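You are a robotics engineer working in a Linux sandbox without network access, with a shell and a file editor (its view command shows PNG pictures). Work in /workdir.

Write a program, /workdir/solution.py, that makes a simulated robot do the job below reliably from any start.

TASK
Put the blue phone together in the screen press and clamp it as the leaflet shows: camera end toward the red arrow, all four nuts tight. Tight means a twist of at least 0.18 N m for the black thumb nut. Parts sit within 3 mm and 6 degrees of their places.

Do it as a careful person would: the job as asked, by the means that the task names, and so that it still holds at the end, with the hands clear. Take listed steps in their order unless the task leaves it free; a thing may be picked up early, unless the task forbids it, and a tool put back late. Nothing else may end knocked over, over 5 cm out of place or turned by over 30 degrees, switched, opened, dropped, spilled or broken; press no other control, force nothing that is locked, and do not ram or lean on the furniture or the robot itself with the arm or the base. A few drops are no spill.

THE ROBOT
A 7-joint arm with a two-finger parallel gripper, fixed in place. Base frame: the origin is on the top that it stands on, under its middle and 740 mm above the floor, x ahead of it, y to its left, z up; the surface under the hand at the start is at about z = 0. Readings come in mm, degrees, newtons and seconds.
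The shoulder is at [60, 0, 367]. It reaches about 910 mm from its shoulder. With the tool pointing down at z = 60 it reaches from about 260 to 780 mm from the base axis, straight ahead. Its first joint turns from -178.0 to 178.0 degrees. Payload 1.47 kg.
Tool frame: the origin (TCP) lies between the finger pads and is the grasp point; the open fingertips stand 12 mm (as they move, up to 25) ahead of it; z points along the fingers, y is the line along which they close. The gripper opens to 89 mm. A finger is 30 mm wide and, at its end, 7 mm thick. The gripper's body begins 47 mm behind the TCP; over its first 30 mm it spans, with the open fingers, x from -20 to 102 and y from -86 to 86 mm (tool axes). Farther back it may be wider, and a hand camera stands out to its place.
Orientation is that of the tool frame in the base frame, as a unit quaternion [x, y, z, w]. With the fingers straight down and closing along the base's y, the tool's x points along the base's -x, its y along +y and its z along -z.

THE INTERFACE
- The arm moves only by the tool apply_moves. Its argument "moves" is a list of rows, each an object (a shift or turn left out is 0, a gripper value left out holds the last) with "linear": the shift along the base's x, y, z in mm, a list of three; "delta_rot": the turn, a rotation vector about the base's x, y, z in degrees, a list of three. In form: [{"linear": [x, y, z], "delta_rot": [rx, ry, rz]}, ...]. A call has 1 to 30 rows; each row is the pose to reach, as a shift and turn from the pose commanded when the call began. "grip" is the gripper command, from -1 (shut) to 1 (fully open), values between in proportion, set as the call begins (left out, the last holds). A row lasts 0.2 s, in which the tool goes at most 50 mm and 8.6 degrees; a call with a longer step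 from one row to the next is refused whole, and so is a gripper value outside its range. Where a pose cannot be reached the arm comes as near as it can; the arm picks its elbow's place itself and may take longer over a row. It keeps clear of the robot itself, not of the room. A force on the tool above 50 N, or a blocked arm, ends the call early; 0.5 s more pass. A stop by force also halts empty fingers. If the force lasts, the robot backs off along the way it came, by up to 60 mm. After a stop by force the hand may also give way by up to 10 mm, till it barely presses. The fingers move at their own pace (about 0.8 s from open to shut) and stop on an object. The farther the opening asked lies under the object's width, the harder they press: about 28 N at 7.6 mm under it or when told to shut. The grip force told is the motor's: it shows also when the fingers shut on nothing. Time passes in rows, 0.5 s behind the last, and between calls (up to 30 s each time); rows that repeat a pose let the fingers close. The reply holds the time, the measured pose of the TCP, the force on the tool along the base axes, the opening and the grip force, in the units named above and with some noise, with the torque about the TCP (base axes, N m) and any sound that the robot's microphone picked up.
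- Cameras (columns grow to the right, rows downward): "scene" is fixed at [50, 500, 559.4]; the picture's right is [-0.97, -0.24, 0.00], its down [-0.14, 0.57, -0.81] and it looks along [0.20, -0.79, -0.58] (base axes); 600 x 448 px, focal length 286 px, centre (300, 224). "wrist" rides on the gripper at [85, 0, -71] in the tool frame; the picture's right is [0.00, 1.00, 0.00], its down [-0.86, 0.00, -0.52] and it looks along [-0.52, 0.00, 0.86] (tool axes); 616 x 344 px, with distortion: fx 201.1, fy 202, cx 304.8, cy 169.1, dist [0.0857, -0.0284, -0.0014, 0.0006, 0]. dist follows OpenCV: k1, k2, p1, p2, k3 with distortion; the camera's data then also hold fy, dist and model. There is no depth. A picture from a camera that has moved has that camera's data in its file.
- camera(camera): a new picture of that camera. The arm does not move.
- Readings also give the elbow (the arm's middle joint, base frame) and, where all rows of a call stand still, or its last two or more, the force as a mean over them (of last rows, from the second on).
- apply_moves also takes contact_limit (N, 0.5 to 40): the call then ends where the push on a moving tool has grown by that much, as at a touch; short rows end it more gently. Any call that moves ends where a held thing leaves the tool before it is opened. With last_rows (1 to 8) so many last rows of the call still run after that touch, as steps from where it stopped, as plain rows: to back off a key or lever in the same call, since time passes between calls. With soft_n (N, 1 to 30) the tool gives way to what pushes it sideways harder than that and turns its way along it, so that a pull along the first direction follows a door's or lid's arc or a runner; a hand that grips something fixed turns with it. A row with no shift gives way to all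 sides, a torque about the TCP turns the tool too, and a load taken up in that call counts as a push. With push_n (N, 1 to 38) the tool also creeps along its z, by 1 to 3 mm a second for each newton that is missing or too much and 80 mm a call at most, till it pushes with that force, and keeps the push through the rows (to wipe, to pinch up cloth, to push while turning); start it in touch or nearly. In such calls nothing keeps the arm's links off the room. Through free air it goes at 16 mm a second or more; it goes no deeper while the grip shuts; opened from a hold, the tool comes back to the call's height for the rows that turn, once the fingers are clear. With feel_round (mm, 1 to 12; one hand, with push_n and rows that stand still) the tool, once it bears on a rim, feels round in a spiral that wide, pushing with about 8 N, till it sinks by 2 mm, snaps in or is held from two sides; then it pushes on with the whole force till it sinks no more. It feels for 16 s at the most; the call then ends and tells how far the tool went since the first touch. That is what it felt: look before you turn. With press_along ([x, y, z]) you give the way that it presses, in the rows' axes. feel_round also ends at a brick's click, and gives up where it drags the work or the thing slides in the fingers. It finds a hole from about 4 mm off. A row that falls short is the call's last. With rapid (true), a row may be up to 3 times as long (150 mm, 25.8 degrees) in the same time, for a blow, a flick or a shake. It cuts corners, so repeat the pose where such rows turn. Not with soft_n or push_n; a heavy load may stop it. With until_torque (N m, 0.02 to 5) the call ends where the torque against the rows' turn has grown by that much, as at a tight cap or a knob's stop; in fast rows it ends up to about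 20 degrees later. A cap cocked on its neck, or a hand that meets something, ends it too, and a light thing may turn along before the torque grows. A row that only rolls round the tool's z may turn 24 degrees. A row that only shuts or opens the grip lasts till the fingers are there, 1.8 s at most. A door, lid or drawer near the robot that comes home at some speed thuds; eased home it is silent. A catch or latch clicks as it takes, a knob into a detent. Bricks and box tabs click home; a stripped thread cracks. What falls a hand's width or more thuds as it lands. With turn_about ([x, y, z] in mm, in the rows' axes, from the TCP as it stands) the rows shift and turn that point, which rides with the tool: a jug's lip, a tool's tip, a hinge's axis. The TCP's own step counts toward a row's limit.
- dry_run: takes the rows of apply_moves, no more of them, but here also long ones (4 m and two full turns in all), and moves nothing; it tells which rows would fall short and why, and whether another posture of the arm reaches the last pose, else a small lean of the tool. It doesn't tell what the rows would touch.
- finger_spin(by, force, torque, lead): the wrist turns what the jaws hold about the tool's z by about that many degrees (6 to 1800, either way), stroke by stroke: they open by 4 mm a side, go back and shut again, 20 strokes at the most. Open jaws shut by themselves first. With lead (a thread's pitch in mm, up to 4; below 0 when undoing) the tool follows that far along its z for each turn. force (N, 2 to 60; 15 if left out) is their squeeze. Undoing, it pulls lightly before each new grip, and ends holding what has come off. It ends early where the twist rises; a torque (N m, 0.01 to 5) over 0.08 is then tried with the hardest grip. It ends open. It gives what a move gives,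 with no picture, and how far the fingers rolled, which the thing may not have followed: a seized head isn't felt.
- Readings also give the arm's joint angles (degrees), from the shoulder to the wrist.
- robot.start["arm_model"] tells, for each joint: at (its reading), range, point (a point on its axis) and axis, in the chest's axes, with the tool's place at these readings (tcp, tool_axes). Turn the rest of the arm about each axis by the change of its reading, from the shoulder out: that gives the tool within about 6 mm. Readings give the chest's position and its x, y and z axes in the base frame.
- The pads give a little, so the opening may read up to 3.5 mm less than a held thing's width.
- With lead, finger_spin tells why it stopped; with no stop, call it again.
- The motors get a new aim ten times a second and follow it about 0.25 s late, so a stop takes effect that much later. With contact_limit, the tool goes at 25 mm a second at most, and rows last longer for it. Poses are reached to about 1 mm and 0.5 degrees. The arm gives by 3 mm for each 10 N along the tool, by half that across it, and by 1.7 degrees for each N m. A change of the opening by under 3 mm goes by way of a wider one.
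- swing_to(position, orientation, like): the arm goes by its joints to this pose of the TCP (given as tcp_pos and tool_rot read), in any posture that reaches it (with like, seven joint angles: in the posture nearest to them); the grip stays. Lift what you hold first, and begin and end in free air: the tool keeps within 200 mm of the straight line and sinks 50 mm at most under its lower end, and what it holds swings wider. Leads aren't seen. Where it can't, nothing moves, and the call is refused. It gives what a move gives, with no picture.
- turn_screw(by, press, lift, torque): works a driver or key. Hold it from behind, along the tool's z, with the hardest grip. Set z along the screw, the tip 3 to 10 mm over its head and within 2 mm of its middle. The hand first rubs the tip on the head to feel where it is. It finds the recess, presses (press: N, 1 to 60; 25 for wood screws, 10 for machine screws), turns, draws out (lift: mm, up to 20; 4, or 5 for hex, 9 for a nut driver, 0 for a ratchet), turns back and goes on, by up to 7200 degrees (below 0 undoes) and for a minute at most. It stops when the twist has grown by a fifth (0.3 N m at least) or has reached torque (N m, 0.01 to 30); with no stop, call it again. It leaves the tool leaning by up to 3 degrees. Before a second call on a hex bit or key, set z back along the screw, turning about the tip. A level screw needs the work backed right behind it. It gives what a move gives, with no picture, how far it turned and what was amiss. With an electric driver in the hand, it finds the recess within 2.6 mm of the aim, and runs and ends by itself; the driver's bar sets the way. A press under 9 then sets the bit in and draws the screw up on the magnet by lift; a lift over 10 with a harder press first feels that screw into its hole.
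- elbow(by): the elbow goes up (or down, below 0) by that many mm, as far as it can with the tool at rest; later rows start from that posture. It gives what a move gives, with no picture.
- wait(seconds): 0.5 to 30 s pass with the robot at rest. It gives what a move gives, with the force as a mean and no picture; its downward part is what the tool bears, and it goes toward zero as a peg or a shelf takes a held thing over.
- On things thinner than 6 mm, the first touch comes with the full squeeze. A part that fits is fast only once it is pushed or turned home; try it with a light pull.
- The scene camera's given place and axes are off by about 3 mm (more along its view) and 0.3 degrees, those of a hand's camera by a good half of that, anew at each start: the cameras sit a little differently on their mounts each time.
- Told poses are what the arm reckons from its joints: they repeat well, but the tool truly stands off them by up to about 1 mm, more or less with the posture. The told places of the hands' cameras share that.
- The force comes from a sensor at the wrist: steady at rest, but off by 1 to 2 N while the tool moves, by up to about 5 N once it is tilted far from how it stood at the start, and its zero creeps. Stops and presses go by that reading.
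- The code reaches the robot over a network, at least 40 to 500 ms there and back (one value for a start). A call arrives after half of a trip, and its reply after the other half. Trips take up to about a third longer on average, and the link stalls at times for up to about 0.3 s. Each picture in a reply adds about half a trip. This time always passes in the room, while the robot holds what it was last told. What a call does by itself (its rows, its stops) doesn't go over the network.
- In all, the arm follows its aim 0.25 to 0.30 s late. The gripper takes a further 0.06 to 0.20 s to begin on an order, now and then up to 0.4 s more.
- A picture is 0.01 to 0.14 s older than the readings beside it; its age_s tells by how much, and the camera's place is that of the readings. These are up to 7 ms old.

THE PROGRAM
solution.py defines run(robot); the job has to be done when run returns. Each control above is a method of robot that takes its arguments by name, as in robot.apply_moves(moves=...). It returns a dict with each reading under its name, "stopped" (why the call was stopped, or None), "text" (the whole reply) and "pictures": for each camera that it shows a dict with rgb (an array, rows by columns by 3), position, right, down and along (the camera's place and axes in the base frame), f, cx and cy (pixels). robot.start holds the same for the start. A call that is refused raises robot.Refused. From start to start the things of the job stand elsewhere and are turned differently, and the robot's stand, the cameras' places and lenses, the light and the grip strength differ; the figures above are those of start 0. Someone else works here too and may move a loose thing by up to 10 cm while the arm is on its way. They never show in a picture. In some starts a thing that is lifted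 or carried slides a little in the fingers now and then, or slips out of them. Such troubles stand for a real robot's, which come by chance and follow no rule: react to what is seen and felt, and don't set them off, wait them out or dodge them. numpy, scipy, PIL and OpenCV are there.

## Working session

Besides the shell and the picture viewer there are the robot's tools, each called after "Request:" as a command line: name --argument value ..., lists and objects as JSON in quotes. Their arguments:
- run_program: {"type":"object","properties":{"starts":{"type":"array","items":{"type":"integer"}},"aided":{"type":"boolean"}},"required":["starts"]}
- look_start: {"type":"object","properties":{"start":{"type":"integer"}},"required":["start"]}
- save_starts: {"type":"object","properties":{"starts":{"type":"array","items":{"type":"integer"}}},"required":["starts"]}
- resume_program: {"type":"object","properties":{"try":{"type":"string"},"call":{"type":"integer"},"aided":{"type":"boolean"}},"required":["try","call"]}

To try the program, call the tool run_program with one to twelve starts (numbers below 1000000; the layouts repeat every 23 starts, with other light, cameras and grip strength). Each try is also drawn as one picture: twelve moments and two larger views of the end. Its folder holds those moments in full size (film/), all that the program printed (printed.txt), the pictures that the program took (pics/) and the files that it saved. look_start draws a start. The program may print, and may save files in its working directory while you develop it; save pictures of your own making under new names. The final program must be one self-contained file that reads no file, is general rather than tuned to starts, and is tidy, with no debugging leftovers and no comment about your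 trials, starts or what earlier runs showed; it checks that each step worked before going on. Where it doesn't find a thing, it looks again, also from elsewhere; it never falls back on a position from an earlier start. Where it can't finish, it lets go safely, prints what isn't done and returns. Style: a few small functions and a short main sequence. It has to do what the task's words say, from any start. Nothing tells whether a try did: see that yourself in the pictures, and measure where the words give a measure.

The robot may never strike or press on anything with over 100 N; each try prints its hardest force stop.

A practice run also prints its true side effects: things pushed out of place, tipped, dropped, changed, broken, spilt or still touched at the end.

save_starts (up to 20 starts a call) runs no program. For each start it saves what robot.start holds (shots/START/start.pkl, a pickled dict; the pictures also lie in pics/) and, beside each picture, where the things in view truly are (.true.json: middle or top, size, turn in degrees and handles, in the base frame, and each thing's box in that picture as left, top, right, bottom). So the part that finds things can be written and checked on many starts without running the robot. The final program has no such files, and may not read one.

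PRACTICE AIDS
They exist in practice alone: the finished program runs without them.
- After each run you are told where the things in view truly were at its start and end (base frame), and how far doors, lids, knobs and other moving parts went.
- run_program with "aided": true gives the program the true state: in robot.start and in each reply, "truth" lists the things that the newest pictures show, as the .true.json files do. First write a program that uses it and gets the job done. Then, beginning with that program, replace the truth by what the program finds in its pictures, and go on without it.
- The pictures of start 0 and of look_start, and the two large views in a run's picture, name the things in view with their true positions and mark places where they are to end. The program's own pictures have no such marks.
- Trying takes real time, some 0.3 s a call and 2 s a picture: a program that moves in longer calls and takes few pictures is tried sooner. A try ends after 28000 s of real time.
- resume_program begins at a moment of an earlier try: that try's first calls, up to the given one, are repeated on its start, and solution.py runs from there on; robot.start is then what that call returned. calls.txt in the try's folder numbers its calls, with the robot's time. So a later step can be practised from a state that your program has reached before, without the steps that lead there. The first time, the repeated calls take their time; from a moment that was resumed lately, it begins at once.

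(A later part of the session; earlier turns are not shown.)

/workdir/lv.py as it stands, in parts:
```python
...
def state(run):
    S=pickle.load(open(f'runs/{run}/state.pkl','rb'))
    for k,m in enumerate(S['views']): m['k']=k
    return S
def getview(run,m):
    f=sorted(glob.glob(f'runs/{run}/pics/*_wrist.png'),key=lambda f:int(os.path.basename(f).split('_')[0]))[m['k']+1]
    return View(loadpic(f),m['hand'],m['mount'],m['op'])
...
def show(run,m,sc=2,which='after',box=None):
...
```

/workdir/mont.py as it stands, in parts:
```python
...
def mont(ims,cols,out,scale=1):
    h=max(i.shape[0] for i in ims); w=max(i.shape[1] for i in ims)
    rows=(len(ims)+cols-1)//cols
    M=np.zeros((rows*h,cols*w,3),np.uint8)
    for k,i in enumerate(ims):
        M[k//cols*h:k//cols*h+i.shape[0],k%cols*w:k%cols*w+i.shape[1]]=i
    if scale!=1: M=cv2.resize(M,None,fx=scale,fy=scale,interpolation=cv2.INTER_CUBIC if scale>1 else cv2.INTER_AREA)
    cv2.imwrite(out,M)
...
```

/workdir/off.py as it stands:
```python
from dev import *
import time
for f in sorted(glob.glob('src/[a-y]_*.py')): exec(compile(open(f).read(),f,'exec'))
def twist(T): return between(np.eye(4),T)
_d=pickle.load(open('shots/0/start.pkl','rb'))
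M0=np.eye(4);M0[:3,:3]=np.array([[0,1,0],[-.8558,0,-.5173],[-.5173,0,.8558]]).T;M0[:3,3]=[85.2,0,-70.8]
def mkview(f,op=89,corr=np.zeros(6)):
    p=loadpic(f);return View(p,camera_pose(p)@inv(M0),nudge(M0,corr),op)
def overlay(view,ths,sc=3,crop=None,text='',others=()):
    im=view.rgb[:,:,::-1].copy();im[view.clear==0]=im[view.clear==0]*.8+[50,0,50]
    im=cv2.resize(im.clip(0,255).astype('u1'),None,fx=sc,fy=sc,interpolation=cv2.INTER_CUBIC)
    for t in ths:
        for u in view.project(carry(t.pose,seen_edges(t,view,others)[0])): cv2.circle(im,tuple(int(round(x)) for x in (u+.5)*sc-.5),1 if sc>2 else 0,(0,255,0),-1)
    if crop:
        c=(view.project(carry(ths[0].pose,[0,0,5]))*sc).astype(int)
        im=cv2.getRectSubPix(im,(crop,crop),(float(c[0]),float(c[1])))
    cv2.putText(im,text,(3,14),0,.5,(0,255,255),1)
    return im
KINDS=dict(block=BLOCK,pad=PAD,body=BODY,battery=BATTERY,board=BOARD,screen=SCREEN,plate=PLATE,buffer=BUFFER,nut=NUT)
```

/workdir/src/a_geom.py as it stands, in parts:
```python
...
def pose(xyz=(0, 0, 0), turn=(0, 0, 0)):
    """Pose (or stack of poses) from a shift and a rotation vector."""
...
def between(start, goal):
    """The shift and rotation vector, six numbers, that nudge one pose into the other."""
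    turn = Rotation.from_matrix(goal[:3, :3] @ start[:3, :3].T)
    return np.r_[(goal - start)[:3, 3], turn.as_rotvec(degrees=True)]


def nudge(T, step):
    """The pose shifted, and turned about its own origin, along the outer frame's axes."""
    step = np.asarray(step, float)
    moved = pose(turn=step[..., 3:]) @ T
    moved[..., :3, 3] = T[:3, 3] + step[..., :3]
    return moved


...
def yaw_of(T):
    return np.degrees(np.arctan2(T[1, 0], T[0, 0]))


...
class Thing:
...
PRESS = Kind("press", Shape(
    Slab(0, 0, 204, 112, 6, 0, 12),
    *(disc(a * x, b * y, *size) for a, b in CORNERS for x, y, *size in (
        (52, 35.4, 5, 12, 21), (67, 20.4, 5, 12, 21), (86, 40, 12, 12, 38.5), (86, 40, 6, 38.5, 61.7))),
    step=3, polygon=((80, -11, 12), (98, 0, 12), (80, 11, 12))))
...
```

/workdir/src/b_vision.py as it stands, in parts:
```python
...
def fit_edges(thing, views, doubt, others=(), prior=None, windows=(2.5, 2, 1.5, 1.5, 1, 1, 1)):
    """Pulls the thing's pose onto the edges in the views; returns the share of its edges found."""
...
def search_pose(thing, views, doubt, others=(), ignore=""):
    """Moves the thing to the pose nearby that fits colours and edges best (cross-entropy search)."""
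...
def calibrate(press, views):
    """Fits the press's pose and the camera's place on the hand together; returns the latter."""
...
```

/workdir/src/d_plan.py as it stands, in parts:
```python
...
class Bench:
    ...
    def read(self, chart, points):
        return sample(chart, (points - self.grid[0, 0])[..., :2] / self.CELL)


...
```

```bash
cd /workdir && cat > lg.sh <<'EOF'
#!/bin/bash
# lg.sh RUN from to [width]
awk -v a=$2 -v b=$3 '{n=substr($1,2)+0; if (n>=a && n<=b) print}' runs/$1/log.txt | grep -v -e '> plan_grasp' -e '< plan_grasp' -e in_the_way -e '> aim_at' -e '> release' -e '< release' -e recover -e 'dry every row' | sed -e 's/apply_moves/mv/; s/(the readings are from after the stop); the commanded pose is now the measured one//; s/ \+/ /g; s/{kind=[^}]*}//; s/contact_limit/cl/' | cut -c1-${4:-210}
EOF
chmod +x lg.sh; ./lg.sh 014_start3 125 232
```

```text
[125] mv 3 {'grip': -0.1} 338.9 [267.7, 79.8, 42.3] F [0.0, -0.2, 0.3] op 40.5 0.0 j7 87.9 el 637.9 
[126] mv 3 {} 340.2 [267.1, 79.2, 76.5] F [0.0, -0.5, 0.2] op 40.5 0.0 j7 109.9 el 660.9 
[126] > misfit block(267.2,87.3,12.0 y-88.1 t0.2)s0.85  
[127] look (269.5,-6.5,149.5 y-178.1 t31.0)
[129] mv 12 {} 344.0 [243.3, 147.9, 73.9] F [0.0, -0.1, -0.1] op 40.5 0.0 j7 147.9 el 654.9 
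[130] mv 3 {'grip': 1.0} 345.9 [243.3, 147.9, 73.9] F [-0.1, 0.0, -0.1] op 88.3 0.1 j7 147.8 el 654.9 
[131] look (268.9,87.6,165.5 y-159.9 t17.0)
[131] < misfit 0.31 block(267.1,86.5,11.8 y-88.1 t0.0)s0.69 cpu 1.5
[131] < try_to_fill True cpu 8.3
[131] < fill None cpu 8.3
[131] > fill  
[131] > try_to_fill  
[131] > inspect block(379.0,464.8,-0.0 y105.7 t0.0)s0.78 
[133] mv 30 {} 354.8 [365.1, 402.8, 64.6] F [0.0, -0.2, 0.4] op 88.3 0.1 j7 3.3 el 552.1 
[134] elbow 0 {'by': 200} 356.6 [364.8, 403.0, 64.6] F [-0.3, -0.3, 0.3] op 88.3 0.1 j7 -39.5 el 587.2 
[135] look (384.3,470.0,152.9 y-10.7 t20.0)
[135] < inspect [ block(378.7,465.3,-0.1 y104.8 t0.0)s0.91] block(379.0,464.8,-0.0 y105.7 t0.0)s0.78 cpu 5.4
[135] > close_in block(378.7,465.3,-0.1 y104.8 t0.0)s0.91  [] 
[136] mv 3 {'grip': -0.1} 364.3 [365.0, 402.7, 64.5] F [0.0, -0.3, 0.2] op 40.0 0.0 j7 -39.3 el 587.2 
[138] mv 11 {} 367.6 [376.2, 472.2, 65.5] F [0.1, -0.5, 0.1] op 40.0 0.1 j7 -43.7 el 550.1 
[139] look (354.6,554.7,139.0 y15.1 t30.7)
[139] < close_in {hand=(376.9,472.0,31.0 y105.0 t0.0) width=28 opening=40 direct=True cost=0.10} block(378.7,465.3,0.2 y105.0 t0.0)s0.76 cpu 1.9
[139] > pick block(378.7,465.3,0.2 y105.0 t0.0)s0.76 {hand=(376.9,472.0,31.0 y105.0 t0.0) width=28 opening=40 direct=True cost=0.10} 
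[140] mv 12 {'cl': 4} 372.7 [376.4, 472.2, 31.0] F [0.0, -0.3, 0.1] op 40.0 0.0 j7 -43.2 el 530.1 
[141] mv 3 {'grip': -0.6} 374.4 [376.5, 472.3, 31.1] F [0.0, -0.2, 0.4] op 28.1 26.0 j7 -43.2 el 530.1 
[142] mv 3 {} 375.8 [376.2, 472.1, 45.1] F [0.0, -0.5, -0.2] op 28.1 26.8 j7 -43.3 el 539.1 
[142] < pick None block(378.1,465.1,14.1 y105.0 t0.3)s0.76 cpu 0.0
[142] > insert  
[144] mv 18 {} 380.4 [207.6, 210.5, 60.7] F [0.0, -0.4, 0.3] op 28.1 26.4 j7 -31.6 el 648.0 
[145] look (205.1,296.0,134.0 y2.2 t30.8)
[145] hold (-7.4,0.0,30.9 y0.0 t0.0) change [-0.7 0.2 0. 0. -0. -0.1]
[145] true [208.0, 202.0, 41.0] 92.0 0 [30.0, 52.0] mine (208.0,202.5,29.8 y92.2 t0.2)
[145] < aim_at_seat (207.7,211.3,42.9 y91.9 t0.0) cpu 0.1
[146] mv 1 {'cl': 6} 381.7 [206.9, 211.8, 58.5] F [0.0, -0.3, 0.0] op 28.1 26.5 j7 -31.2 el 647.1 
[147] mv 9 {'cl': 4} 383.4 [207.1, 211.4, 53.2] F [0.2, -0.1, 0.1] op 28.1 26.1 j7 -30.9 el 644.1 stopped in row 5: the force on the tool changed by as much as was asked; the commanded pose now lies on the ro
[148] mv 3 {'push_n': 8, 'feel_round': 3} 387.6 [202.6, 209.2, 47.7] F [-0.3, 0.1, 0.0] op 28.1 25.8 j7 -30.2 el 639.8 stops so far: 1, the hardest at 50 N; stopped in row 3: the force on the tool passed its li
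[149] mv 3 {} 388.9 [203.6, 208.5, 60.2] F [-0.3, -0.5, -0.2] op 28.1 26.8 j7 -30.6 el 649.0 stops so far: 1, the hardest at 50 N
[150] look (200.9,294.0,133.5 y2.2 t30.8)
[150] hold (-8.1,0.2,30.9 y-0.1 t0.0) change [-0.1 0.1 0. 0. -0. -0.1]
[150] true [204.0, 201.0, 40.0] 92.0 0 [29.0, 51.0] mine (204.2,200.5,29.2 y92.3 t0.2)
[150] < aim_at_seat (207.5,211.3,42.9 y91.8 t0.1) cpu 0.1
[151] mv 1 {'cl': 6} 390.3 [207.8, 211.7, 57.5] F [-0.2, -0.1, 0.0] op 28.1 26.0 j7 -30.8 el 646.1 stops so far: 1, the hardest at 50 N
[152] mv 9 {'cl': 4} 391.9 [207.7, 211.4, 52.9] F [-0.2, -0.5, 0.5] op 28.1 26.6 j7 -30.6 el 643.0 stops so far: 1, the hardest at 50 N; stopped in row 4: the force on the tool changed by as much as was asked; 
[153] mv 3 {'push_n': 8, 'feel_round': 3} 401.0 [212.8, 211.3, 50.7] F [0.2, 0.1, 1.1] op 28.1 26.0 j7 -32.0 el 641.0 stops so far: 1, the hardest at 50 N; stopped in row 3: it sank and bears again, or is held 
[154] mv 2 {} 402.1 [212.9, 211.3, 60.9] F [0.0, -0.4, 0.1] op 28.1 26.3 j7 -32.7 el 647.9 stops so far: 1, the hardest at 50 N
[155] look (209.6,296.8,134.1 y3.1 t30.9)
[155] hold (-8.1,0.3,30.9 y-0.2 t0.0) change [-2.6 0. 1.9 0.2 -1.4 0.1]
[155] true [213.0, 203.0, 41.0] 93.0 1 [30.0, 52.0] mine (213.5,200.6,28.1 y93.1 t1.5)
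[155] < aim_at_seat (207.2,213.1,45.1 y91.9 t1.4) cpu 0.2
[156] mv 1 {'cl': 6} 403.4 [207.1, 213.1, 60.6] F [-0.2, -0.6, 0.3] op 28.1 26.2 j7 -30.3 el 648.1 stops so far: 1, the hardest at 50 N
[157] mv 9 {'cl': 4} 405.3 [207.7, 213.3, 52.8] F [0.2, -0.3, 0.0] op 28.1 26.2 j7 -30.1 el 643.0 stops so far: 1, the hardest at 50 N; stopped in row 6: the force on the tool changed by as much as was asked; 
[158] mv 3 {'push_n': 8, 'feel_round': 3} 409.8 [202.9, 211.3, 46.7] F [-1.2, -0.2, 0.3] op 28.1 26.6 j7 -29.7 el 639.0 stops so far: 2, the hardest at 50 N; stopped in row 3: the force on the tool passed its l
[158] < insert None cpu 0.6
[159] mv 3 {'grip': -0.27} 411.4 [202.8, 211.7, 46.8] F [0.3, -0.4, 0.1] op 32.4 0.1 j7 -29.7 el 638.9 stops so far: 2, the hardest at 50 N
[160] mv 3 {} 412.7 [202.5, 210.5, 82.0] F [0.1, -0.4, -0.1] op 32.4 0.1 j7 -37.9 el 659.2 stops so far: 2, the hardest at 50 N
[160] > misfit block(203.8,201.3,12.0 y91.9 t0.1)s0.76  
[161] look (199.5,294.4,157.0 y2.1 t29.6)
[163] mv 15 {} 417.0 [241.7, 155.9, 77.7] F [0.0, -0.4, 0.2] op 32.4 0.1 j7 -125.2 el 656.9 stops so far: 2, the hardest at 50 N
[164] mv 3 {'grip': 1.0} 419.0 [241.7, 156.0, 77.6] F [0.2, -0.5, 0.3] op 88.8 0.0 j7 -125.2 el 656.9 stops so far: 2, the hardest at 50 N
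[165] look (201.9,214.6,165.1 y41.2 t20.8)
[165] < misfit 1.66 block(203.7,203.5,12.1 y92.6 t0.0)s0.56 cpu 1.4
[165] < try_to_fill False cpu 9.8
[165] > try_to_fill  
[165] > inspect block(159.1,465.7,-0.0 y-13.3 t0.0)s0.84 
[167] mv 20 {} 426.1 [131.2, 411.3, 65.2] F [0.1, -0.4, 0.4] op 88.8 0.1 j7 6.2 el 616.0 stops so far: 2, the hardest at 50 N
[168] look (160.3,475.8,152.8 y-23.6 t20.3)
[168] ! inspect Setback('the corner block is not where it was')
[168] ! try_to_fill Setback('the corner block is not where it was')
[168] > try_to_fill  
[168] > inspect block(144.3,416.0,-0.2 y-26.3 t0.0)s0.90 
[170] mv 9 {} 433.4 [147.1, 354.5, 65.2] F [0.1, -0.6, 0.5] op 88.8 0.1 j7 -13.8 el 629.0 stops so far: 2, the hardest at 50 N
[171] look (147.6,425.0,153.0 y-1.4 t20.2)
[171] < inspect [ block(144.3,416.1,-0.2 y-26.6 t0.0)s0.90] block(144.3,416.0,-0.2 y-26.3 t0.0)s0.90 cpu 3.1
[171] > close_in block(144.3,416.1,-0.2 y-26.6 t0.0)s0.90  [] 
[172] mv 3 {'grip': -0.1} 438.8 [147.1, 354.6, 65.2] F [0.0, -0.2, 0.3] op 40.0 0.1 j7 -13.8 el 629.0 stops so far: 2, the hardest at 50 N
[174] mv 22 {} 444.2 [150.9, 413.1, 65.5] F [-0.1, -0.4, 0.4] op 40.0 0.1 j7 82.6 el 607.1 stops so far: 2, the hardest at 50 N
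[175] look (227.5,374.8,138.6 y-116.2 t31.0)
[175] < close_in {hand=(150.5,412.9,30.6 y-26.8 t0.0) width=28 opening=40 direct=True cost=0.08} block(144.2,416.0,-0.1 y-26.8 t0.0)s0.67 cpu 1.9
[175] > pick block(144.2,416.0,-0.1 y-26.8 t0.0)s0.67 {hand=(150.5,412.9,30.6 y-26.8 t0.0) width=28 opening=40 direct=True cost=0.08} 
[176] mv 12 {'cl': 4} 449.4 [150.4, 413.1, 31.3] F [0.0, -0.5, 0.3] op 40.0 0.0 j7 79.0 el 587.9 stops so far: 2, the hardest at 50 N
[177] mv 3 {'grip': -0.6} 451.1 [150.3, 413.2, 31.4] F [-0.1, -0.4, 0.5] op 28.1 25.9 j7 79.0 el 587.9 stops so far: 2, the hardest at 50 N
[178] mv 3 {} 452.4 [150.6, 413.0, 44.7] F [0.1, -0.5, 0.0] op 28.1 26.3 j7 80.4 el 595.9 stops so far: 2, the hardest at 50 N
[178] < pick None block(144.5,415.9,13.2 y-26.3 t0.2)s0.67 cpu 0.0
[178] > insert  
[180] mv 30 {} 459.1 [219.1, 226.1, 88.0] F [-0.2, -0.1, 1.6] op 28.1 26.3 j7 -39.3 el 658.0 stops so far: 3, the hardest at 50 N; stopped in row 29: the force on the tool passed its limit at 50 N (the re
[180] ! insert Setback('the arm did not arrive: stopped in row 29: the force on the tool passed its limit at 50 N ')
[180] ! try_to_fill Setback('the arm did not arrive: stopped in row 29: the force on the tool passed its limit at 50 N ')
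[180] > put_aside 
[182] mv 20 {} 464.2 [94.9, 348.0, 53.1] F [0.0, -0.5, 0.2] op 28.1 25.9 j7 -64.2 el 626.9 stops so far: 3, the hardest at 50 N
[183] mv 11 {'cl': 3} 467.1 [94.6, 347.9, 31.2] F [-0.2, -0.4, 0.7] op 28.1 26.5 j7 -63.2 el 613.2 stops so far: 3, the hardest at 50 N; stopped in row 11: the force on the tool changed by as much as was asked;
[184] mv 3 {'grip': -0.1} 468.6 [94.6, 347.9, 31.2] F [0.0, -0.5, 0.1] op 40.5 0.1 j7 -63.2 el 613.2 stops so far: 3, the hardest at 50 N
[185] mv 3 {} 470.0 [94.7, 347.1, 66.4] F [-0.4, -0.4, 0.5] op 40.5 0.0 j7 -64.4 el 634.0 stops so far: 3, the hardest at 50 N
[185] < put_aside None cpu 0.3
[185] > try_to_fill  
[185] > inspect block(523.8,401.6,-0.0 y-2.4 t0.0)s0.79 
[187] mv 28 {} 477.3 [460.8, 397.4, 70.9] F [0.1, -0.4, 0.5] op 40.5 0.0 j7 13.5 el 551.1 stops so far: 3, the hardest at 50 N
[188] elbow 0 {'by': 200} 478.4 [460.7, 397.3, 71.0] F [0.0, -0.3, 0.1] op 40.5 0.1 j7 19.6 el 556.9 stops so far: 3, the hardest at 50 N
[189] mv 3 {'grip': 1.0} 480.3 [460.6, 397.4, 70.9] F [0.1, -0.5, 0.3] op 88.8 0.0 j7 19.5 el 556.9 stops so far: 3, the hardest at 50 N
[190] look (536.0,419.4,151.6 y-74.0 t25.6)
[190] < inspect [ block(524.2,401.2,-0.2 y-2.4 t0.0)s0.86] block(523.8,401.6,-0.0 y-2.4 t0.0)s0.79 cpu 5.0
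[190] > close_in block(524.2,401.2,-0.2 y-2.4 t0.0)s0.86  [] 
[191] mv 3 {'grip': -0.1} 487.8 [460.6, 397.4, 70.9] F [0.2, -0.7, 0.3] op 40.5 0.1 j7 19.5 el 556.9 stops so far: 3, the hardest at 50 N
[193] mv 16 {} 492.0 [524.7, 407.9, 66.1] F [0.0, -0.9, 0.3] op 40.5 0.0 j7 -45.9 el 516.9 stops so far: 3, the hardest at 50 N
[194] look (528.7,493.8,138.8 y-2.3 t31.2)
[194] < close_in {hand=(524.6,408.2,30.7 y87.4 t0.0) width=28 opening=40 direct=False cost=5.70} block(524.3,401.2,-0.1 y-2.6 t0.0)s0.67 cpu 2.3
[194] > pick block(524.3,401.2,-0.1 y-2.6 t0.0)s0.67 {hand=(524.6,408.2,30.7 y87.4 t0.0) width=28 opening=40 direct=False cost=5.70} 
[195] mv 11 {'cl': 4} 497.2 [524.6, 407.9, 30.5] F [0.0, -0.6, 0.5] op 40.5 0.2 j7 -45.8 el 496.1 stops so far: 3, the hardest at 50 N
[196] mv 3 {'grip': -0.6} 498.9 [524.8, 408.0, 30.9] F [0.3, -0.6, 0.7] op 28.1 24.7 j7 -45.8 el 497.3 stops so far: 3, the hardest at 50 N
[197] mv 3 {} 500.2 [524.9, 407.8, 44.6] F [0.0, -0.8, 0.2] op 28.1 24.8 j7 -45.7 el 504.9 stops so far: 3, the hardest at 50 N
[197] < pick None block(524.7,400.9,13.6 y-2.4 t0.3)s0.67 cpu 0.0
[197] > put_aside 
[199] mv 16 {} 504.6 [450.5, 460.0, 52.9] F [0.3, -0.7, 0.1] op 28.1 24.6 j7 12.9 el 518.1 stops so far: 3, the hardest at 50 N
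[200] mv 11 {'cl': 3} 507.6 [450.7, 460.0, 30.9] F [0.2, -0.8, 1.0] op 28.1 24.7 j7 12.7 el 505.0 stops so far: 3, the hardest at 50 N; stopped in row 11: the force on the tool changed by as much as was asked;
[201] mv 3 {'grip': -0.1} 509.2 [450.6, 460.0, 30.9] F [0.2, -0.7, 0.5] op 40.0 0.1 j7 12.7 el 505.0 stops so far: 3, the hardest at 50 N
[202] mv 3 {} 510.5 [450.4, 459.5, 65.9] F [-0.1, -0.7, 0.5] op 40.0 0.0 j7 13.2 el 526.1 stops so far: 3, the hardest at 50 N
[202] < put_aside None cpu 0.3
[202] < try_to_fill False cpu 8.4
[202] > try_to_fill  
[202] > inspect block(444.7,456.8,-0.1 y-61.5 t0.0)s0.67 
[204] mv 14 {} 514.8 [434.0, 396.2, 64.9] F [0.0, -0.6, 0.8] op 40.0 0.2 j7 -40.0 el 573.8 stops so far: 3, the hardest at 50 N
[205] mv 3 {'grip': 1.0} 516.7 [434.1, 396.1, 64.8] F [-0.1, -0.9, 0.8] op 88.8 0.1 j7 -40.0 el 573.8 stops so far: 3, the hardest at 50 N
[206] look (442.7,465.8,152.8 y-9.7 t20.1)
[206] < inspect [ block(445.0,457.0,-0.1 y-61.5 t0.0)s0.81] block(444.7,456.8,-0.1 y-61.5 t0.0)s0.67 cpu 4.7
[206] > close_in block(445.0,457.0,-0.1 y-61.5 t0.0)s0.81  [] 
[207] mv 3 {'grip': -0.1} 523.6 [434.1, 396.1, 64.8] F [-0.2, -0.6, 0.4] op 40.0 0.1 j7 -40.0 el 573.8 stops so far: 3, the hardest at 50 N
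[209] mv 12 {} 527.0 [447.8, 451.2, 65.5] F [0.0, -0.5, 0.5] op 40.0 0.1 j7 -64.0 el 533.1 stops so far: 3, the hardest at 50 N
[210] look (407.1,526.8,138.4 y28.6 t31.1)
[210] < close_in {hand=(448.4,450.8,30.9 y118.3 t0.0) width=28 opening=40 direct=True cost=0.08} block(445.1,457.0,0.1 y-61.7 t0.0)s0.64 cpu 1.9
[210] > pick block(445.1,457.0,0.1 y-61.7 t0.0)s0.64 {hand=(448.4,450.8,30.9 y118.3 t0.0) width=28 opening=40 direct=True cost=0.08} 
[211] mv 11 {'cl': 4} 532.0 [448.7, 450.3, 30.7] F [-0.1, -0.6, 0.4] op 40.0 0.1 j7 -63.6 el 513.0 stops so far: 3, the hardest at 50 N
[212] mv 3 {'grip': -0.6} 533.7 [448.6, 450.4, 30.8] F [-0.2, -0.5, 0.5] op 28.1 26.9 j7 -63.4 el 513.0 stops so far: 3, the hardest at 50 N
[213] mv 3 {} 535.0 [447.9, 450.9, 44.5] F [0.2, -0.5, 0.2] op 28.1 26.6 j7 -63.4 el 520.9 stops so far: 3, the hardest at 50 N
[213] < pick None block(444.4,457.6,13.8 y-61.8 t0.1)s0.64 cpu 0.0
[213] > insert  
[215] mv 30 {} 542.1 [256.0, 268.1, 99.7] F [0.3, -0.4, 0.2] op 28.1 26.7 j7 87.5 el 652.1 stops so far: 3, the hardest at 50 N
[216] mv 13 {} 545.5 [208.2, 210.8, 63.7] F [-1.1, -3.8, 23.1] op 28.1 26.7 j7 116.2 el 648.1 stops so far: 3, the hardest at 50 N
[217] look (210.5,125.1,136.7 y-177.9 t31.0)
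[217] hold (7.5,0.0,30.7 y180.0 t0.0) change [-0.9 0.2 0. 0. 0. -0. ]
[217] true [204.0, 204.0, 23.0] 93.0 1 [12.0, 34.0] mine (208.3,204.2,33.0 y92.0 t0.2)
[217] true [209.0, 203.0, 45.0] 93.0 1 [34.0, 56.0] mine (208.3,204.2,33.0 y92.0 t0.2)
[217] < aim_at_seat (207.7,209.8,42.7 y-88.0 t0.0) cpu 0.1
[218] mv 1 {'cl': 6} 547.0 [208.2, 211.0, 63.2] F [-0.2, -0.4, 0.4] op 28.1 26.4 j7 116.7 el 647.9 stops so far: 3, the hardest at 50 N; stopped in row 1: the force on the tool changed by as much as was asked; 
[219] mv 12 {'cl': 4} 548.1 [207.5, 211.8, 62.7] F [-0.2, -0.9, 1.4] op 28.1 26.7 j7 116.4 el 647.0 stops so far: 3, the hardest at 50 N; stopped in row 2: the force on the tool changed by as much as was asked;
[220] mv 3 {'push_n': 8, 'feel_round': 3} 564.6 [204.9, 203.5, 62.3] F [-0.8, -2.1, 11.5] op 28.1 26.7 j7 111.8 el 648.1 stops so far: 3, the hardest at 50 N
[221] mv 1 {} 565.6 [205.1, 203.6, 62.3] F [-1.7, -3.2, 21.3] op 28.1 26.1 j7 111.4 el 648.1 stops so far: 3, the hardest at 50 N
[222] look (208.3,117.5,134.8 y-177.4 t31.3)
[222] hold (6.6,0.2,30.7 y180.0 t0.0) change [-1.3 0.1 -0. 0. -0. -0. ]
[222] true [203.0, 203.0, 23.0] 93.0 0 [12.0, 34.0] mine (205.0,198.5,31.6 y92.5 t0.3)
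[222] true [205.0, 196.0, 45.0] 93.0 0 [34.0, 56.0] mine (205.0,198.5,31.6 y92.5 t0.3)
[222] < aim_at_seat (207.7,208.6,42.7 y-88.0 t0.0) cpu 0.1
[223] mv 1 {'cl': 6} 567.1 [204.1, 203.9, 61.0] F [0.1, -0.8, 0.2] op 28.1 26.5 j7 111.1 el 647.0 stops so far: 3, the hardest at 50 N; stopped in row 1: the force on the tool changed by as much as was asked; 
[224] mv 11 {'cl': 4} 568.1 [204.3, 203.8, 60.9] F [0.0, -0.8, 1.8] op 28.1 25.9 j7 111.1 el 647.0 stops so far: 3, the hardest at 50 N; stopped in row 2: the force on the tool changed by as much as was asked; 
[225] mv 3 {'push_n': 8, 'feel_round': 3} 585.5 [206.9, 202.2, 60.7] F [0.1, -0.6, 0.8] op 28.1 26.3 j7 108.4 el 647.0 stops so far: 3, the hardest at 50 N
[226] mv 1 {} 586.5 [208.7, 201.8, 60.6] F [-1.4, -0.8, 6.0] op 28.1 25.9 j7 107.1 el 647.0 stops so far: 3, the hardest at 50 N
[227] look (214.4,115.8,133.0 y-176.0 t31.4)
[227] hold (5.2,0.3,30.7 y180.0 t0.0) change [-1.5 0. -0.1 0. -0. -0.1]
[227] true [203.0, 208.0, 23.0] 94.0 0 [12.0, 34.0] mine (208.5,198.2,30.0 y94.0 t0.5)
[227] true [209.0, 194.0, 45.0] 94.0 0 [34.0, 56.0] mine (208.5,198.2,30.0 y94.0 t0.5)
[227] < aim_at_seat (208.2,207.0,42.6 y-88.1 t0.0) cpu 0.1
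[228] mv 1 {'cl': 6} 588.0 [208.8, 201.9, 60.5] F [0.0, -0.6, 1.0] op 28.1 26.3 j7 108.1 el 647.1 stops so far: 3, the hardest at 50 N; stopped in row 1: the force on the tool changed by as much as was asked; 
[229] mv 11 {'cl': 4} 589.0 [208.9, 201.8, 60.5] F [0.0, -0.4, 1.5] op 28.1 26.3 j7 108.0 el 647.1 stops so far: 3, the hardest at 50 N; stopped in row 2: the force on the tool changed by as much as was asked; 
[230] mv 3 {'push_n': 8, 'feel_round': 3} 606.1 [209.5, 204.6, 60.5] F [-2.6, -1.5, 11.5] op 28.1 26.6 j7 107.3 el 646.9 stops so far: 3, the hardest at 50 N
[231] mv 1 {} 607.0 [210.8, 206.1, 60.4] F [-0.8, -3.1, 9.7] op 28.1 26.2 j7 108.1 el 647.0 stops so far: 3, the hardest at 50 N
[231] ! insert Setback('the corner block does not go in')
[231] ! try_to_fill Setback('the corner block does not go in')
[231] > put_aside 
[232] dry would fall short: row 13, 14, 15, 16, 17 (row 13: the arm would meet the robot's body; short by 5.0 mm and 105.0 degrees; another posture of the arm reaches the last pose)
```

```bash
cd /workdir && SC=2.4 BOX=150,20,470,250 python3 lv.py 014_start3 131 145 161 165
```

```text
(no output)
```

View /workdir/tmp/a.png

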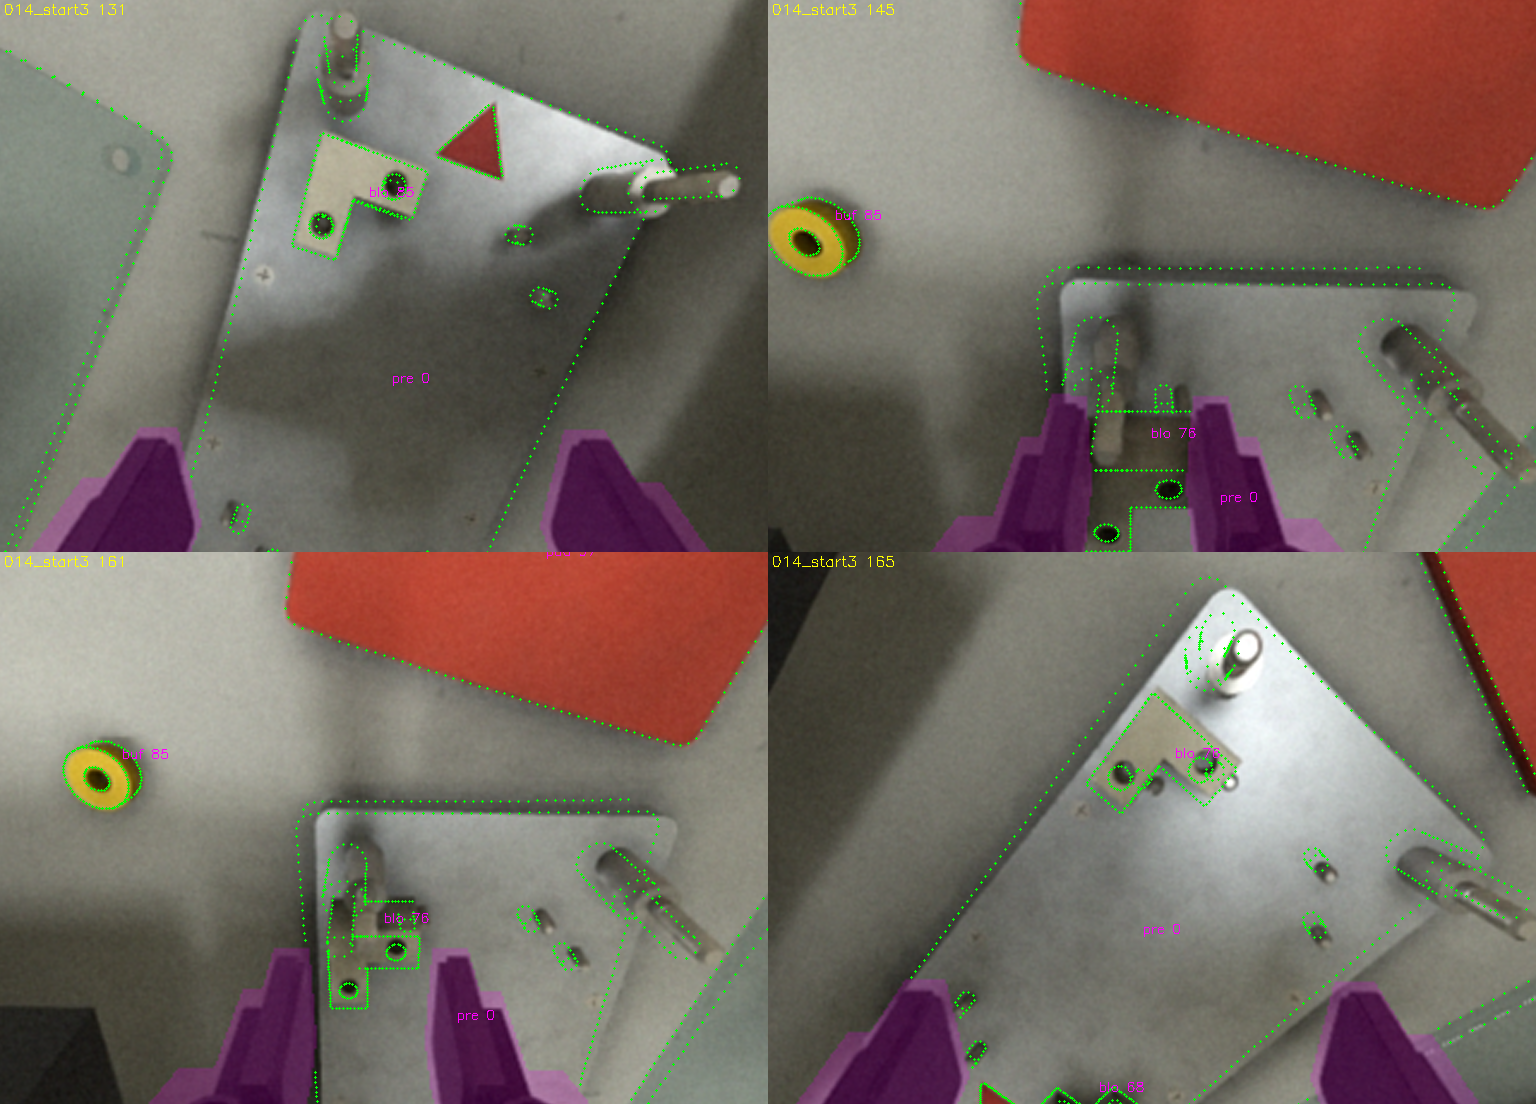

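```bash
cd /workdir && grep -e look -e gauge -e bench runs/014_start3/log.txt | head -16; SC=1.2 W=after C=2 python3 - <<'EOF'
from lv import *
run='014_start3';S=state(run);P=S['views'][-1]['after'][0]
print(P[1].round(3), between(S['views'][0]['mount'],S['views'][-1]['mount']))
ims=[]
for m in S['views'][5:11]:
    m=dict(m,after=[P],mount=S['views'][-1]['mount']);ims.append(show(run,m,1.6,'after',(150,0,470,250)))
mont(ims,3,'tmp/a.png')
EOF
```

```text
[4]    look (178.5,-443.8,428.3 y-164.7 t7.1)
[6]    look (421.7,-282.6,429.0 y-127.8 t7.0)
[8]    look (519.3,-0.1,428.9 y-89.6 t7.1)
[10]    look (421.9,281.8,429.0 y-51.8 t7.0)
[13]    look (179.3,443.2,429.1 y-14.8 t7.0)
[13] bench press(236.3,144.8,-0.0 y-86.3 t0.0)s0.00 [('(33.5,237.2,-0.3 y-0.7 t60.2)', np.float64(0.17)), ('(-653.9,351.8,-0.0 y-2.3 t60.0)', np.float64(0.15))]
[13] > gauge_press   
[17]    look (248.5,149.3,201.2 y-152.1 t18.0)
[21]    look (240.5,151.9,292.0 y-139.4 t17.2)
[24]    look (265.2,176.8,197.2 y-128.0 t19.3)
[29]    look (248.0,161.7,290.6 y34.1 t15.4)
[32]    look (235.2,143.0,201.4 y39.0 t19.9)
[36]    look (244.7,154.0,291.4 y35.1 t16.9)
[39]    look (241.0,162.4,200.6 y49.0 t18.0)
[39] < gauge_press None cpu 1.5
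[42]    look (-95.3,437.1,279.4 y32.3 t16.5)
[[  0.04   1.    -0.   237.43]
 [ -1.     0.04   0.   145.24]
 [  0.     0.     1.    -0.  ]
 [  0.     0.     0.     1.  ]] [ 0.51  0.13 -2.52  0.27  0.08 -0.03]
```

View /workdir/tmp/a.png

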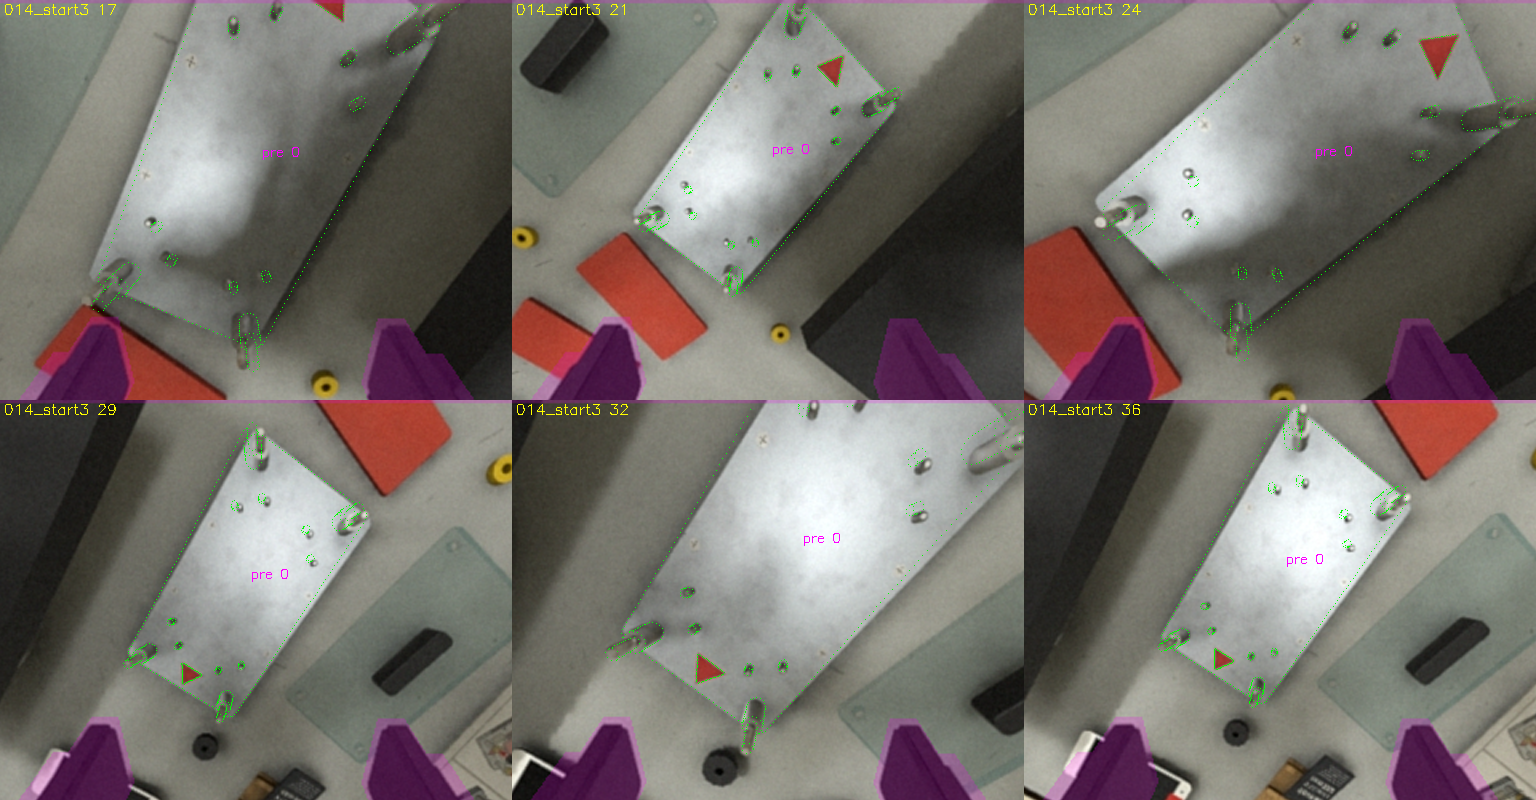

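```bash
cd /workdir && cat > t11.py <<'EOF'
from lv import *
rng=np.random.default_rng(0)
for run in sys.argv[1:]:
    S=state(run);P=S['views'][-1]['after'][0][1]
    log=open(f'runs/{run}/log.txt').read();import re
    a=int(re.search(r'\[(\d+)\] > gauge',log)[1]);b=int(re.search(r'\[(\d+)\] < gauge',log)[1])
    for k in range(4):
        views=[getview(run,m) for m in S['views'] if a<m['n']<=b]
        p=Thing(PRESS,nudge(P,rng.normal(0,1,6)*[4,4,0,0,0,3]));t0=time.time()
        search_pose(p,views,np.array([5,5,.01,.01,.01,4]))
        r=p.pose.copy()
        m=calibrate(p,views)
        print(run,p.pose[:2,3].round(2),round(yaw_of(p.pose),2),between(r,p.pose)[[0,1,5]].round(1),between(S['views'][0]['mount'],m).round(2),round(fit_edges(copy(p),views,[.01]*6,windows=(1,)),2),round(time.time()-t0,1))
EOF
python3 t11.py 014_start3 013_start3 014_start7 013_start0 013_start11
```

```text
014_start3 [240.06 145.25] -90.23 [-0.1 -0.1 -0.3] [ 1.25 -0.19 -2.05  0.1  -0.09  0.33] 0.82 1.2
014_start3 [240.06 145.25] -90.23 [-0.3 -0.2 -0.3] [ 1.25 -0.19 -2.05  0.11 -0.09  0.33] 0.82 1.2
014_start3 [240.06 145.25] -90.23 [ 0.  -0.2 -0.4] [ 1.25 -0.19 -2.05  0.11 -0.09  0.33] 0.82 1.2
014_start3 [240.06 145.25] -90.23 [-0.1 -0.2 -0.3] [ 1.25 -0.19 -2.05  0.1  -0.09  0.33] 0.82 1.1
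013_start3 [240.04 145.16] -89.84 [-0.1 -0.1  0. ] [ 0.57 -0.25 -2.24  0.22  0.05 -0.08] 0.8 1.2
013_start3 [240.04 145.16] -89.84 [ 0.1 -0.1  0.1] [ 0.57 -0.25 -2.24  0.22  0.05 -0.08] 0.8 1.2
013_start3 [240.04 145.16] -89.84 [ 0.1 -0.2  0. ] [ 0.57 -0.25 -2.24  0.22  0.05 -0.08] 0.8 1.2
013_start3 [240.04 145.16] -89.84 [-0.1 -0.3 -0. ] [ 0.57 -0.25 -2.24  0.22  0.05 -0.08] 0.8 1.1
014_start7 [420.92 -81.14] -44.78 [-1.1 -0.1  0.2] [-1.43  0.3   4.86  0.11 -0.16 -0.21] 0.78 1.2
014_start7 [420.92 -81.14] -44.78 [-0.7 -0.1  0.2] [-1.44  0.3   4.86  0.11 -0.16 -0.21] 0.78 1.1
014_start7 [420.92 -81.14] -44.78 [-1.   0.3  0.2] [-1.44  0.3   4.86  0.11 -0.16 -0.21] 0.78 1.2
014_start7 [420.92 -81.14] -44.78 [-1.1 -0.1  0.2] [-1.44  0.3   4.86  0.11 -0.16 -0.21] 0.78 1.1
013_start0 [ 491.44 -152.4 ] -44.68 [-1.   0.1  0.4] [-0.65 -1.24 -0.39 -0.07 -0.21 -0.39] 0.81 1.2
013_start0 [ 491.44 -152.4 ] -44.68 [-1.  -0.2  0.5] [-0.65 -1.24 -0.39 -0.07 -0.21 -0.39] 0.81 1.2
013_start0 [ 491.44 -152.4 ] -44.68 [-0.8 -0.1  0.4] [-0.65 -1.24 -0.39 -0.07 -0.21 -0.39] 0.81 1.2
013_start0 [ 491.44 -152.4 ] -44.68 [-0.9 -0.2  0.4] [-0.65 -1.24 -0.39 -0.07 -0.21 -0.39] 0.81 1.2
013_start11 [ 241.06 -354.72] -89.5 [-0.2 -0.2  0.2] [-0.37  0.27 -2.96  0.1   0.16 -0.19] 0.83 1.2
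013_start11 [ 241.06 -354.72] -89.5 [-0.3 -0.2  0.2] [-0.37  0.28 -2.96  0.1   0.16 -0.19] 0.83 1.2
013_start11 [ 241.06 -354.72] -89.5 [-0.1 -0.4  0.2] [-0.37  0.28 -2.96  0.1   0.16 -0.19] 0.83 1.2
013_start11 [ 241.06 -354.72] -89.5 [-0.3 -0.3  0.2] [-0.37  0.27 -2.96  0.1   0.16 -0.19] 0.83 1.2
```

```bash
cd /workdir && sed -i 's/s\/contact_limit\/cl\//s\/contact_limit\/cl\/; s\/stops so far: [0-9]*, the hardest at [0-9]* N;\\?\/\/; s\/the force on the tool changed by as much as was asked.*\/touch\/; s\/ el [0-9.]*\/\//' lg.sh; ./lg.sh 014_start7 194 204; echo; ./lg.sh 014_start7 216 224
```

```text
[194] mv 3 {'grip': -0.1} 557.5 [317.0, 279.8, 69.3] F [0.7, 1.2, 0.4] op 39.6 0.0 j7 18.8 
[196] mv 9 {} 561.0 [376.7, 315.7, 65.1] F [0.9, 1.1, 0.2] op 39.6 0.0 j7 17.4 
[197] look (452.8,349.0,130.8 y-65.9 t31.2)
[197] < close_in {hand=(376.5,315.6,30.0 y23.6 t0.0) width=28 opening=40 direct=True cost=0.56} block(370.1,312.8,-0.8 y-66.4 t0.0)s0.76 cpu 1.9
[197] > pick block(370.1,312.8,-0.8 y-66.4 t0.0)s0.76 {hand=(376.5,315.6,30.0 y23.6 t0.0) width=28 opening=40 direct=True cost=0.56} 
[198] mv 12 {'cl': 4} 567.1 [376.5, 315.6, 29.7] F [0.7, 1.2, 0.1] op 39.6 0.1 j7 17.0 
[199] mv 3 {'grip': -0.6} 569.2 [376.5, 315.5, 29.6] F [0.7, 1.2, 0.3] op 28.0 26.4 j7 17.3 
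[200] mv 3 {} 570.9 [376.5, 315.4, 44.0] F [0.7, 1.0, 0.1] op 28.0 26.2 j7 17.6 
[200] < pick None block(370.2,312.8,13.6 y-66.6 t0.3)s0.76 cpu 0.0
[200] > insert  
[202] mv 30 {} 578.6 [393.2, -15.1, 76.6] F [0.3, 0.7, -0.3] op 28.0 26.8 j7 -130.3 
[203] mv 2 {} 580.3 [393.0, -15.7, 63.5] F [0.9, 0.9, 0.4] op 28.0 26.6 j7 -128.5  stopped in row 2: the force on the tool passed its limit at 50 N (the rea
[203] ! insert Setback('the arm did not arrive: stopped in row 2: the force on the tool passed its limit at 50 N ')
[203] ! try_to_fill Setback('the arm did not arrive: stopped in row 2: the force on the tool passed its limit at 50 N ')
[203] > put_aside 

[216] mv 10 {} 614.7 [346.7, -227.6, 65.7] F [0.9, 1.3, 0.6] op 40.0 0.1 j7 -29.3 
[217] look (419.4,-267.2,131.9 y-117.9 t30.9)
[217] < close_in {hand=(347.6,-227.5,30.5 y-28.0 t0.0) width=28 opening=40 direct=True cost=0.08} block(341.4,-224.3,-0.3 y-118.0 t0.0)s0.71 cpu 1.9
[217] > pick block(341.4,-224.3,-0.3 y-118.0 t0.0)s0.71 {hand=(347.6,-227.5,30.5 y-28.0 t0.0) width=28 opening=40 direct=True cost=0.08} 
[218] mv 12 {'cl': 4} 620.7 [346.5, -227.7, 30.4] F [0.8, 1.5, 0.4] op 40.0 0.1 j7 -34.6 
[219] mv 3 {'grip': -0.6} 622.8 [346.4, -227.5, 30.4] F [0.9, 1.4, 0.4] op 28.0 25.4 j7 -34.6 
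[220] mv 3 {} 624.5 [346.9, -227.4, 44.2] F [0.6, 1.4, 0.1] op 28.0 25.9 j7 -32.7 
[220] < pick None block(342.0,-224.5,13.5 y-118.1 t0.6)s0.71 cpu 0.0
[220] > insert  
[222] mv 30 {} 632.2 [394.8, -42.4, 104.6] F [0.9, 1.2, 0.2] op 28.0 25.1 j7 -118.7 
[223] mv 9 {} 635.1 [393.0, -16.5, 63.4] F [0.3, 1.1, 0.4] op 28.0 24.8 j7 -128.2  stopped in row 9: the force on the tool passed its limit at 50 N (the rea
[223] ! insert Setback('the arm did not arrive: stopped in row 9: the force on the tool passed its limit at 50 N ')
[223] ! try_to_fill Setback('the arm did not arrive: stopped in row 9: the force on the tool passed its limit at 50 N ')
[223] > put_aside 
[224] dry would fall short: row 13, 14, 15 (row 13: joint 7 at its end (1 is at the shoulder); short by 6.0 mm and 114.0 degrees; another posture of the arm reaches the last pose)
```

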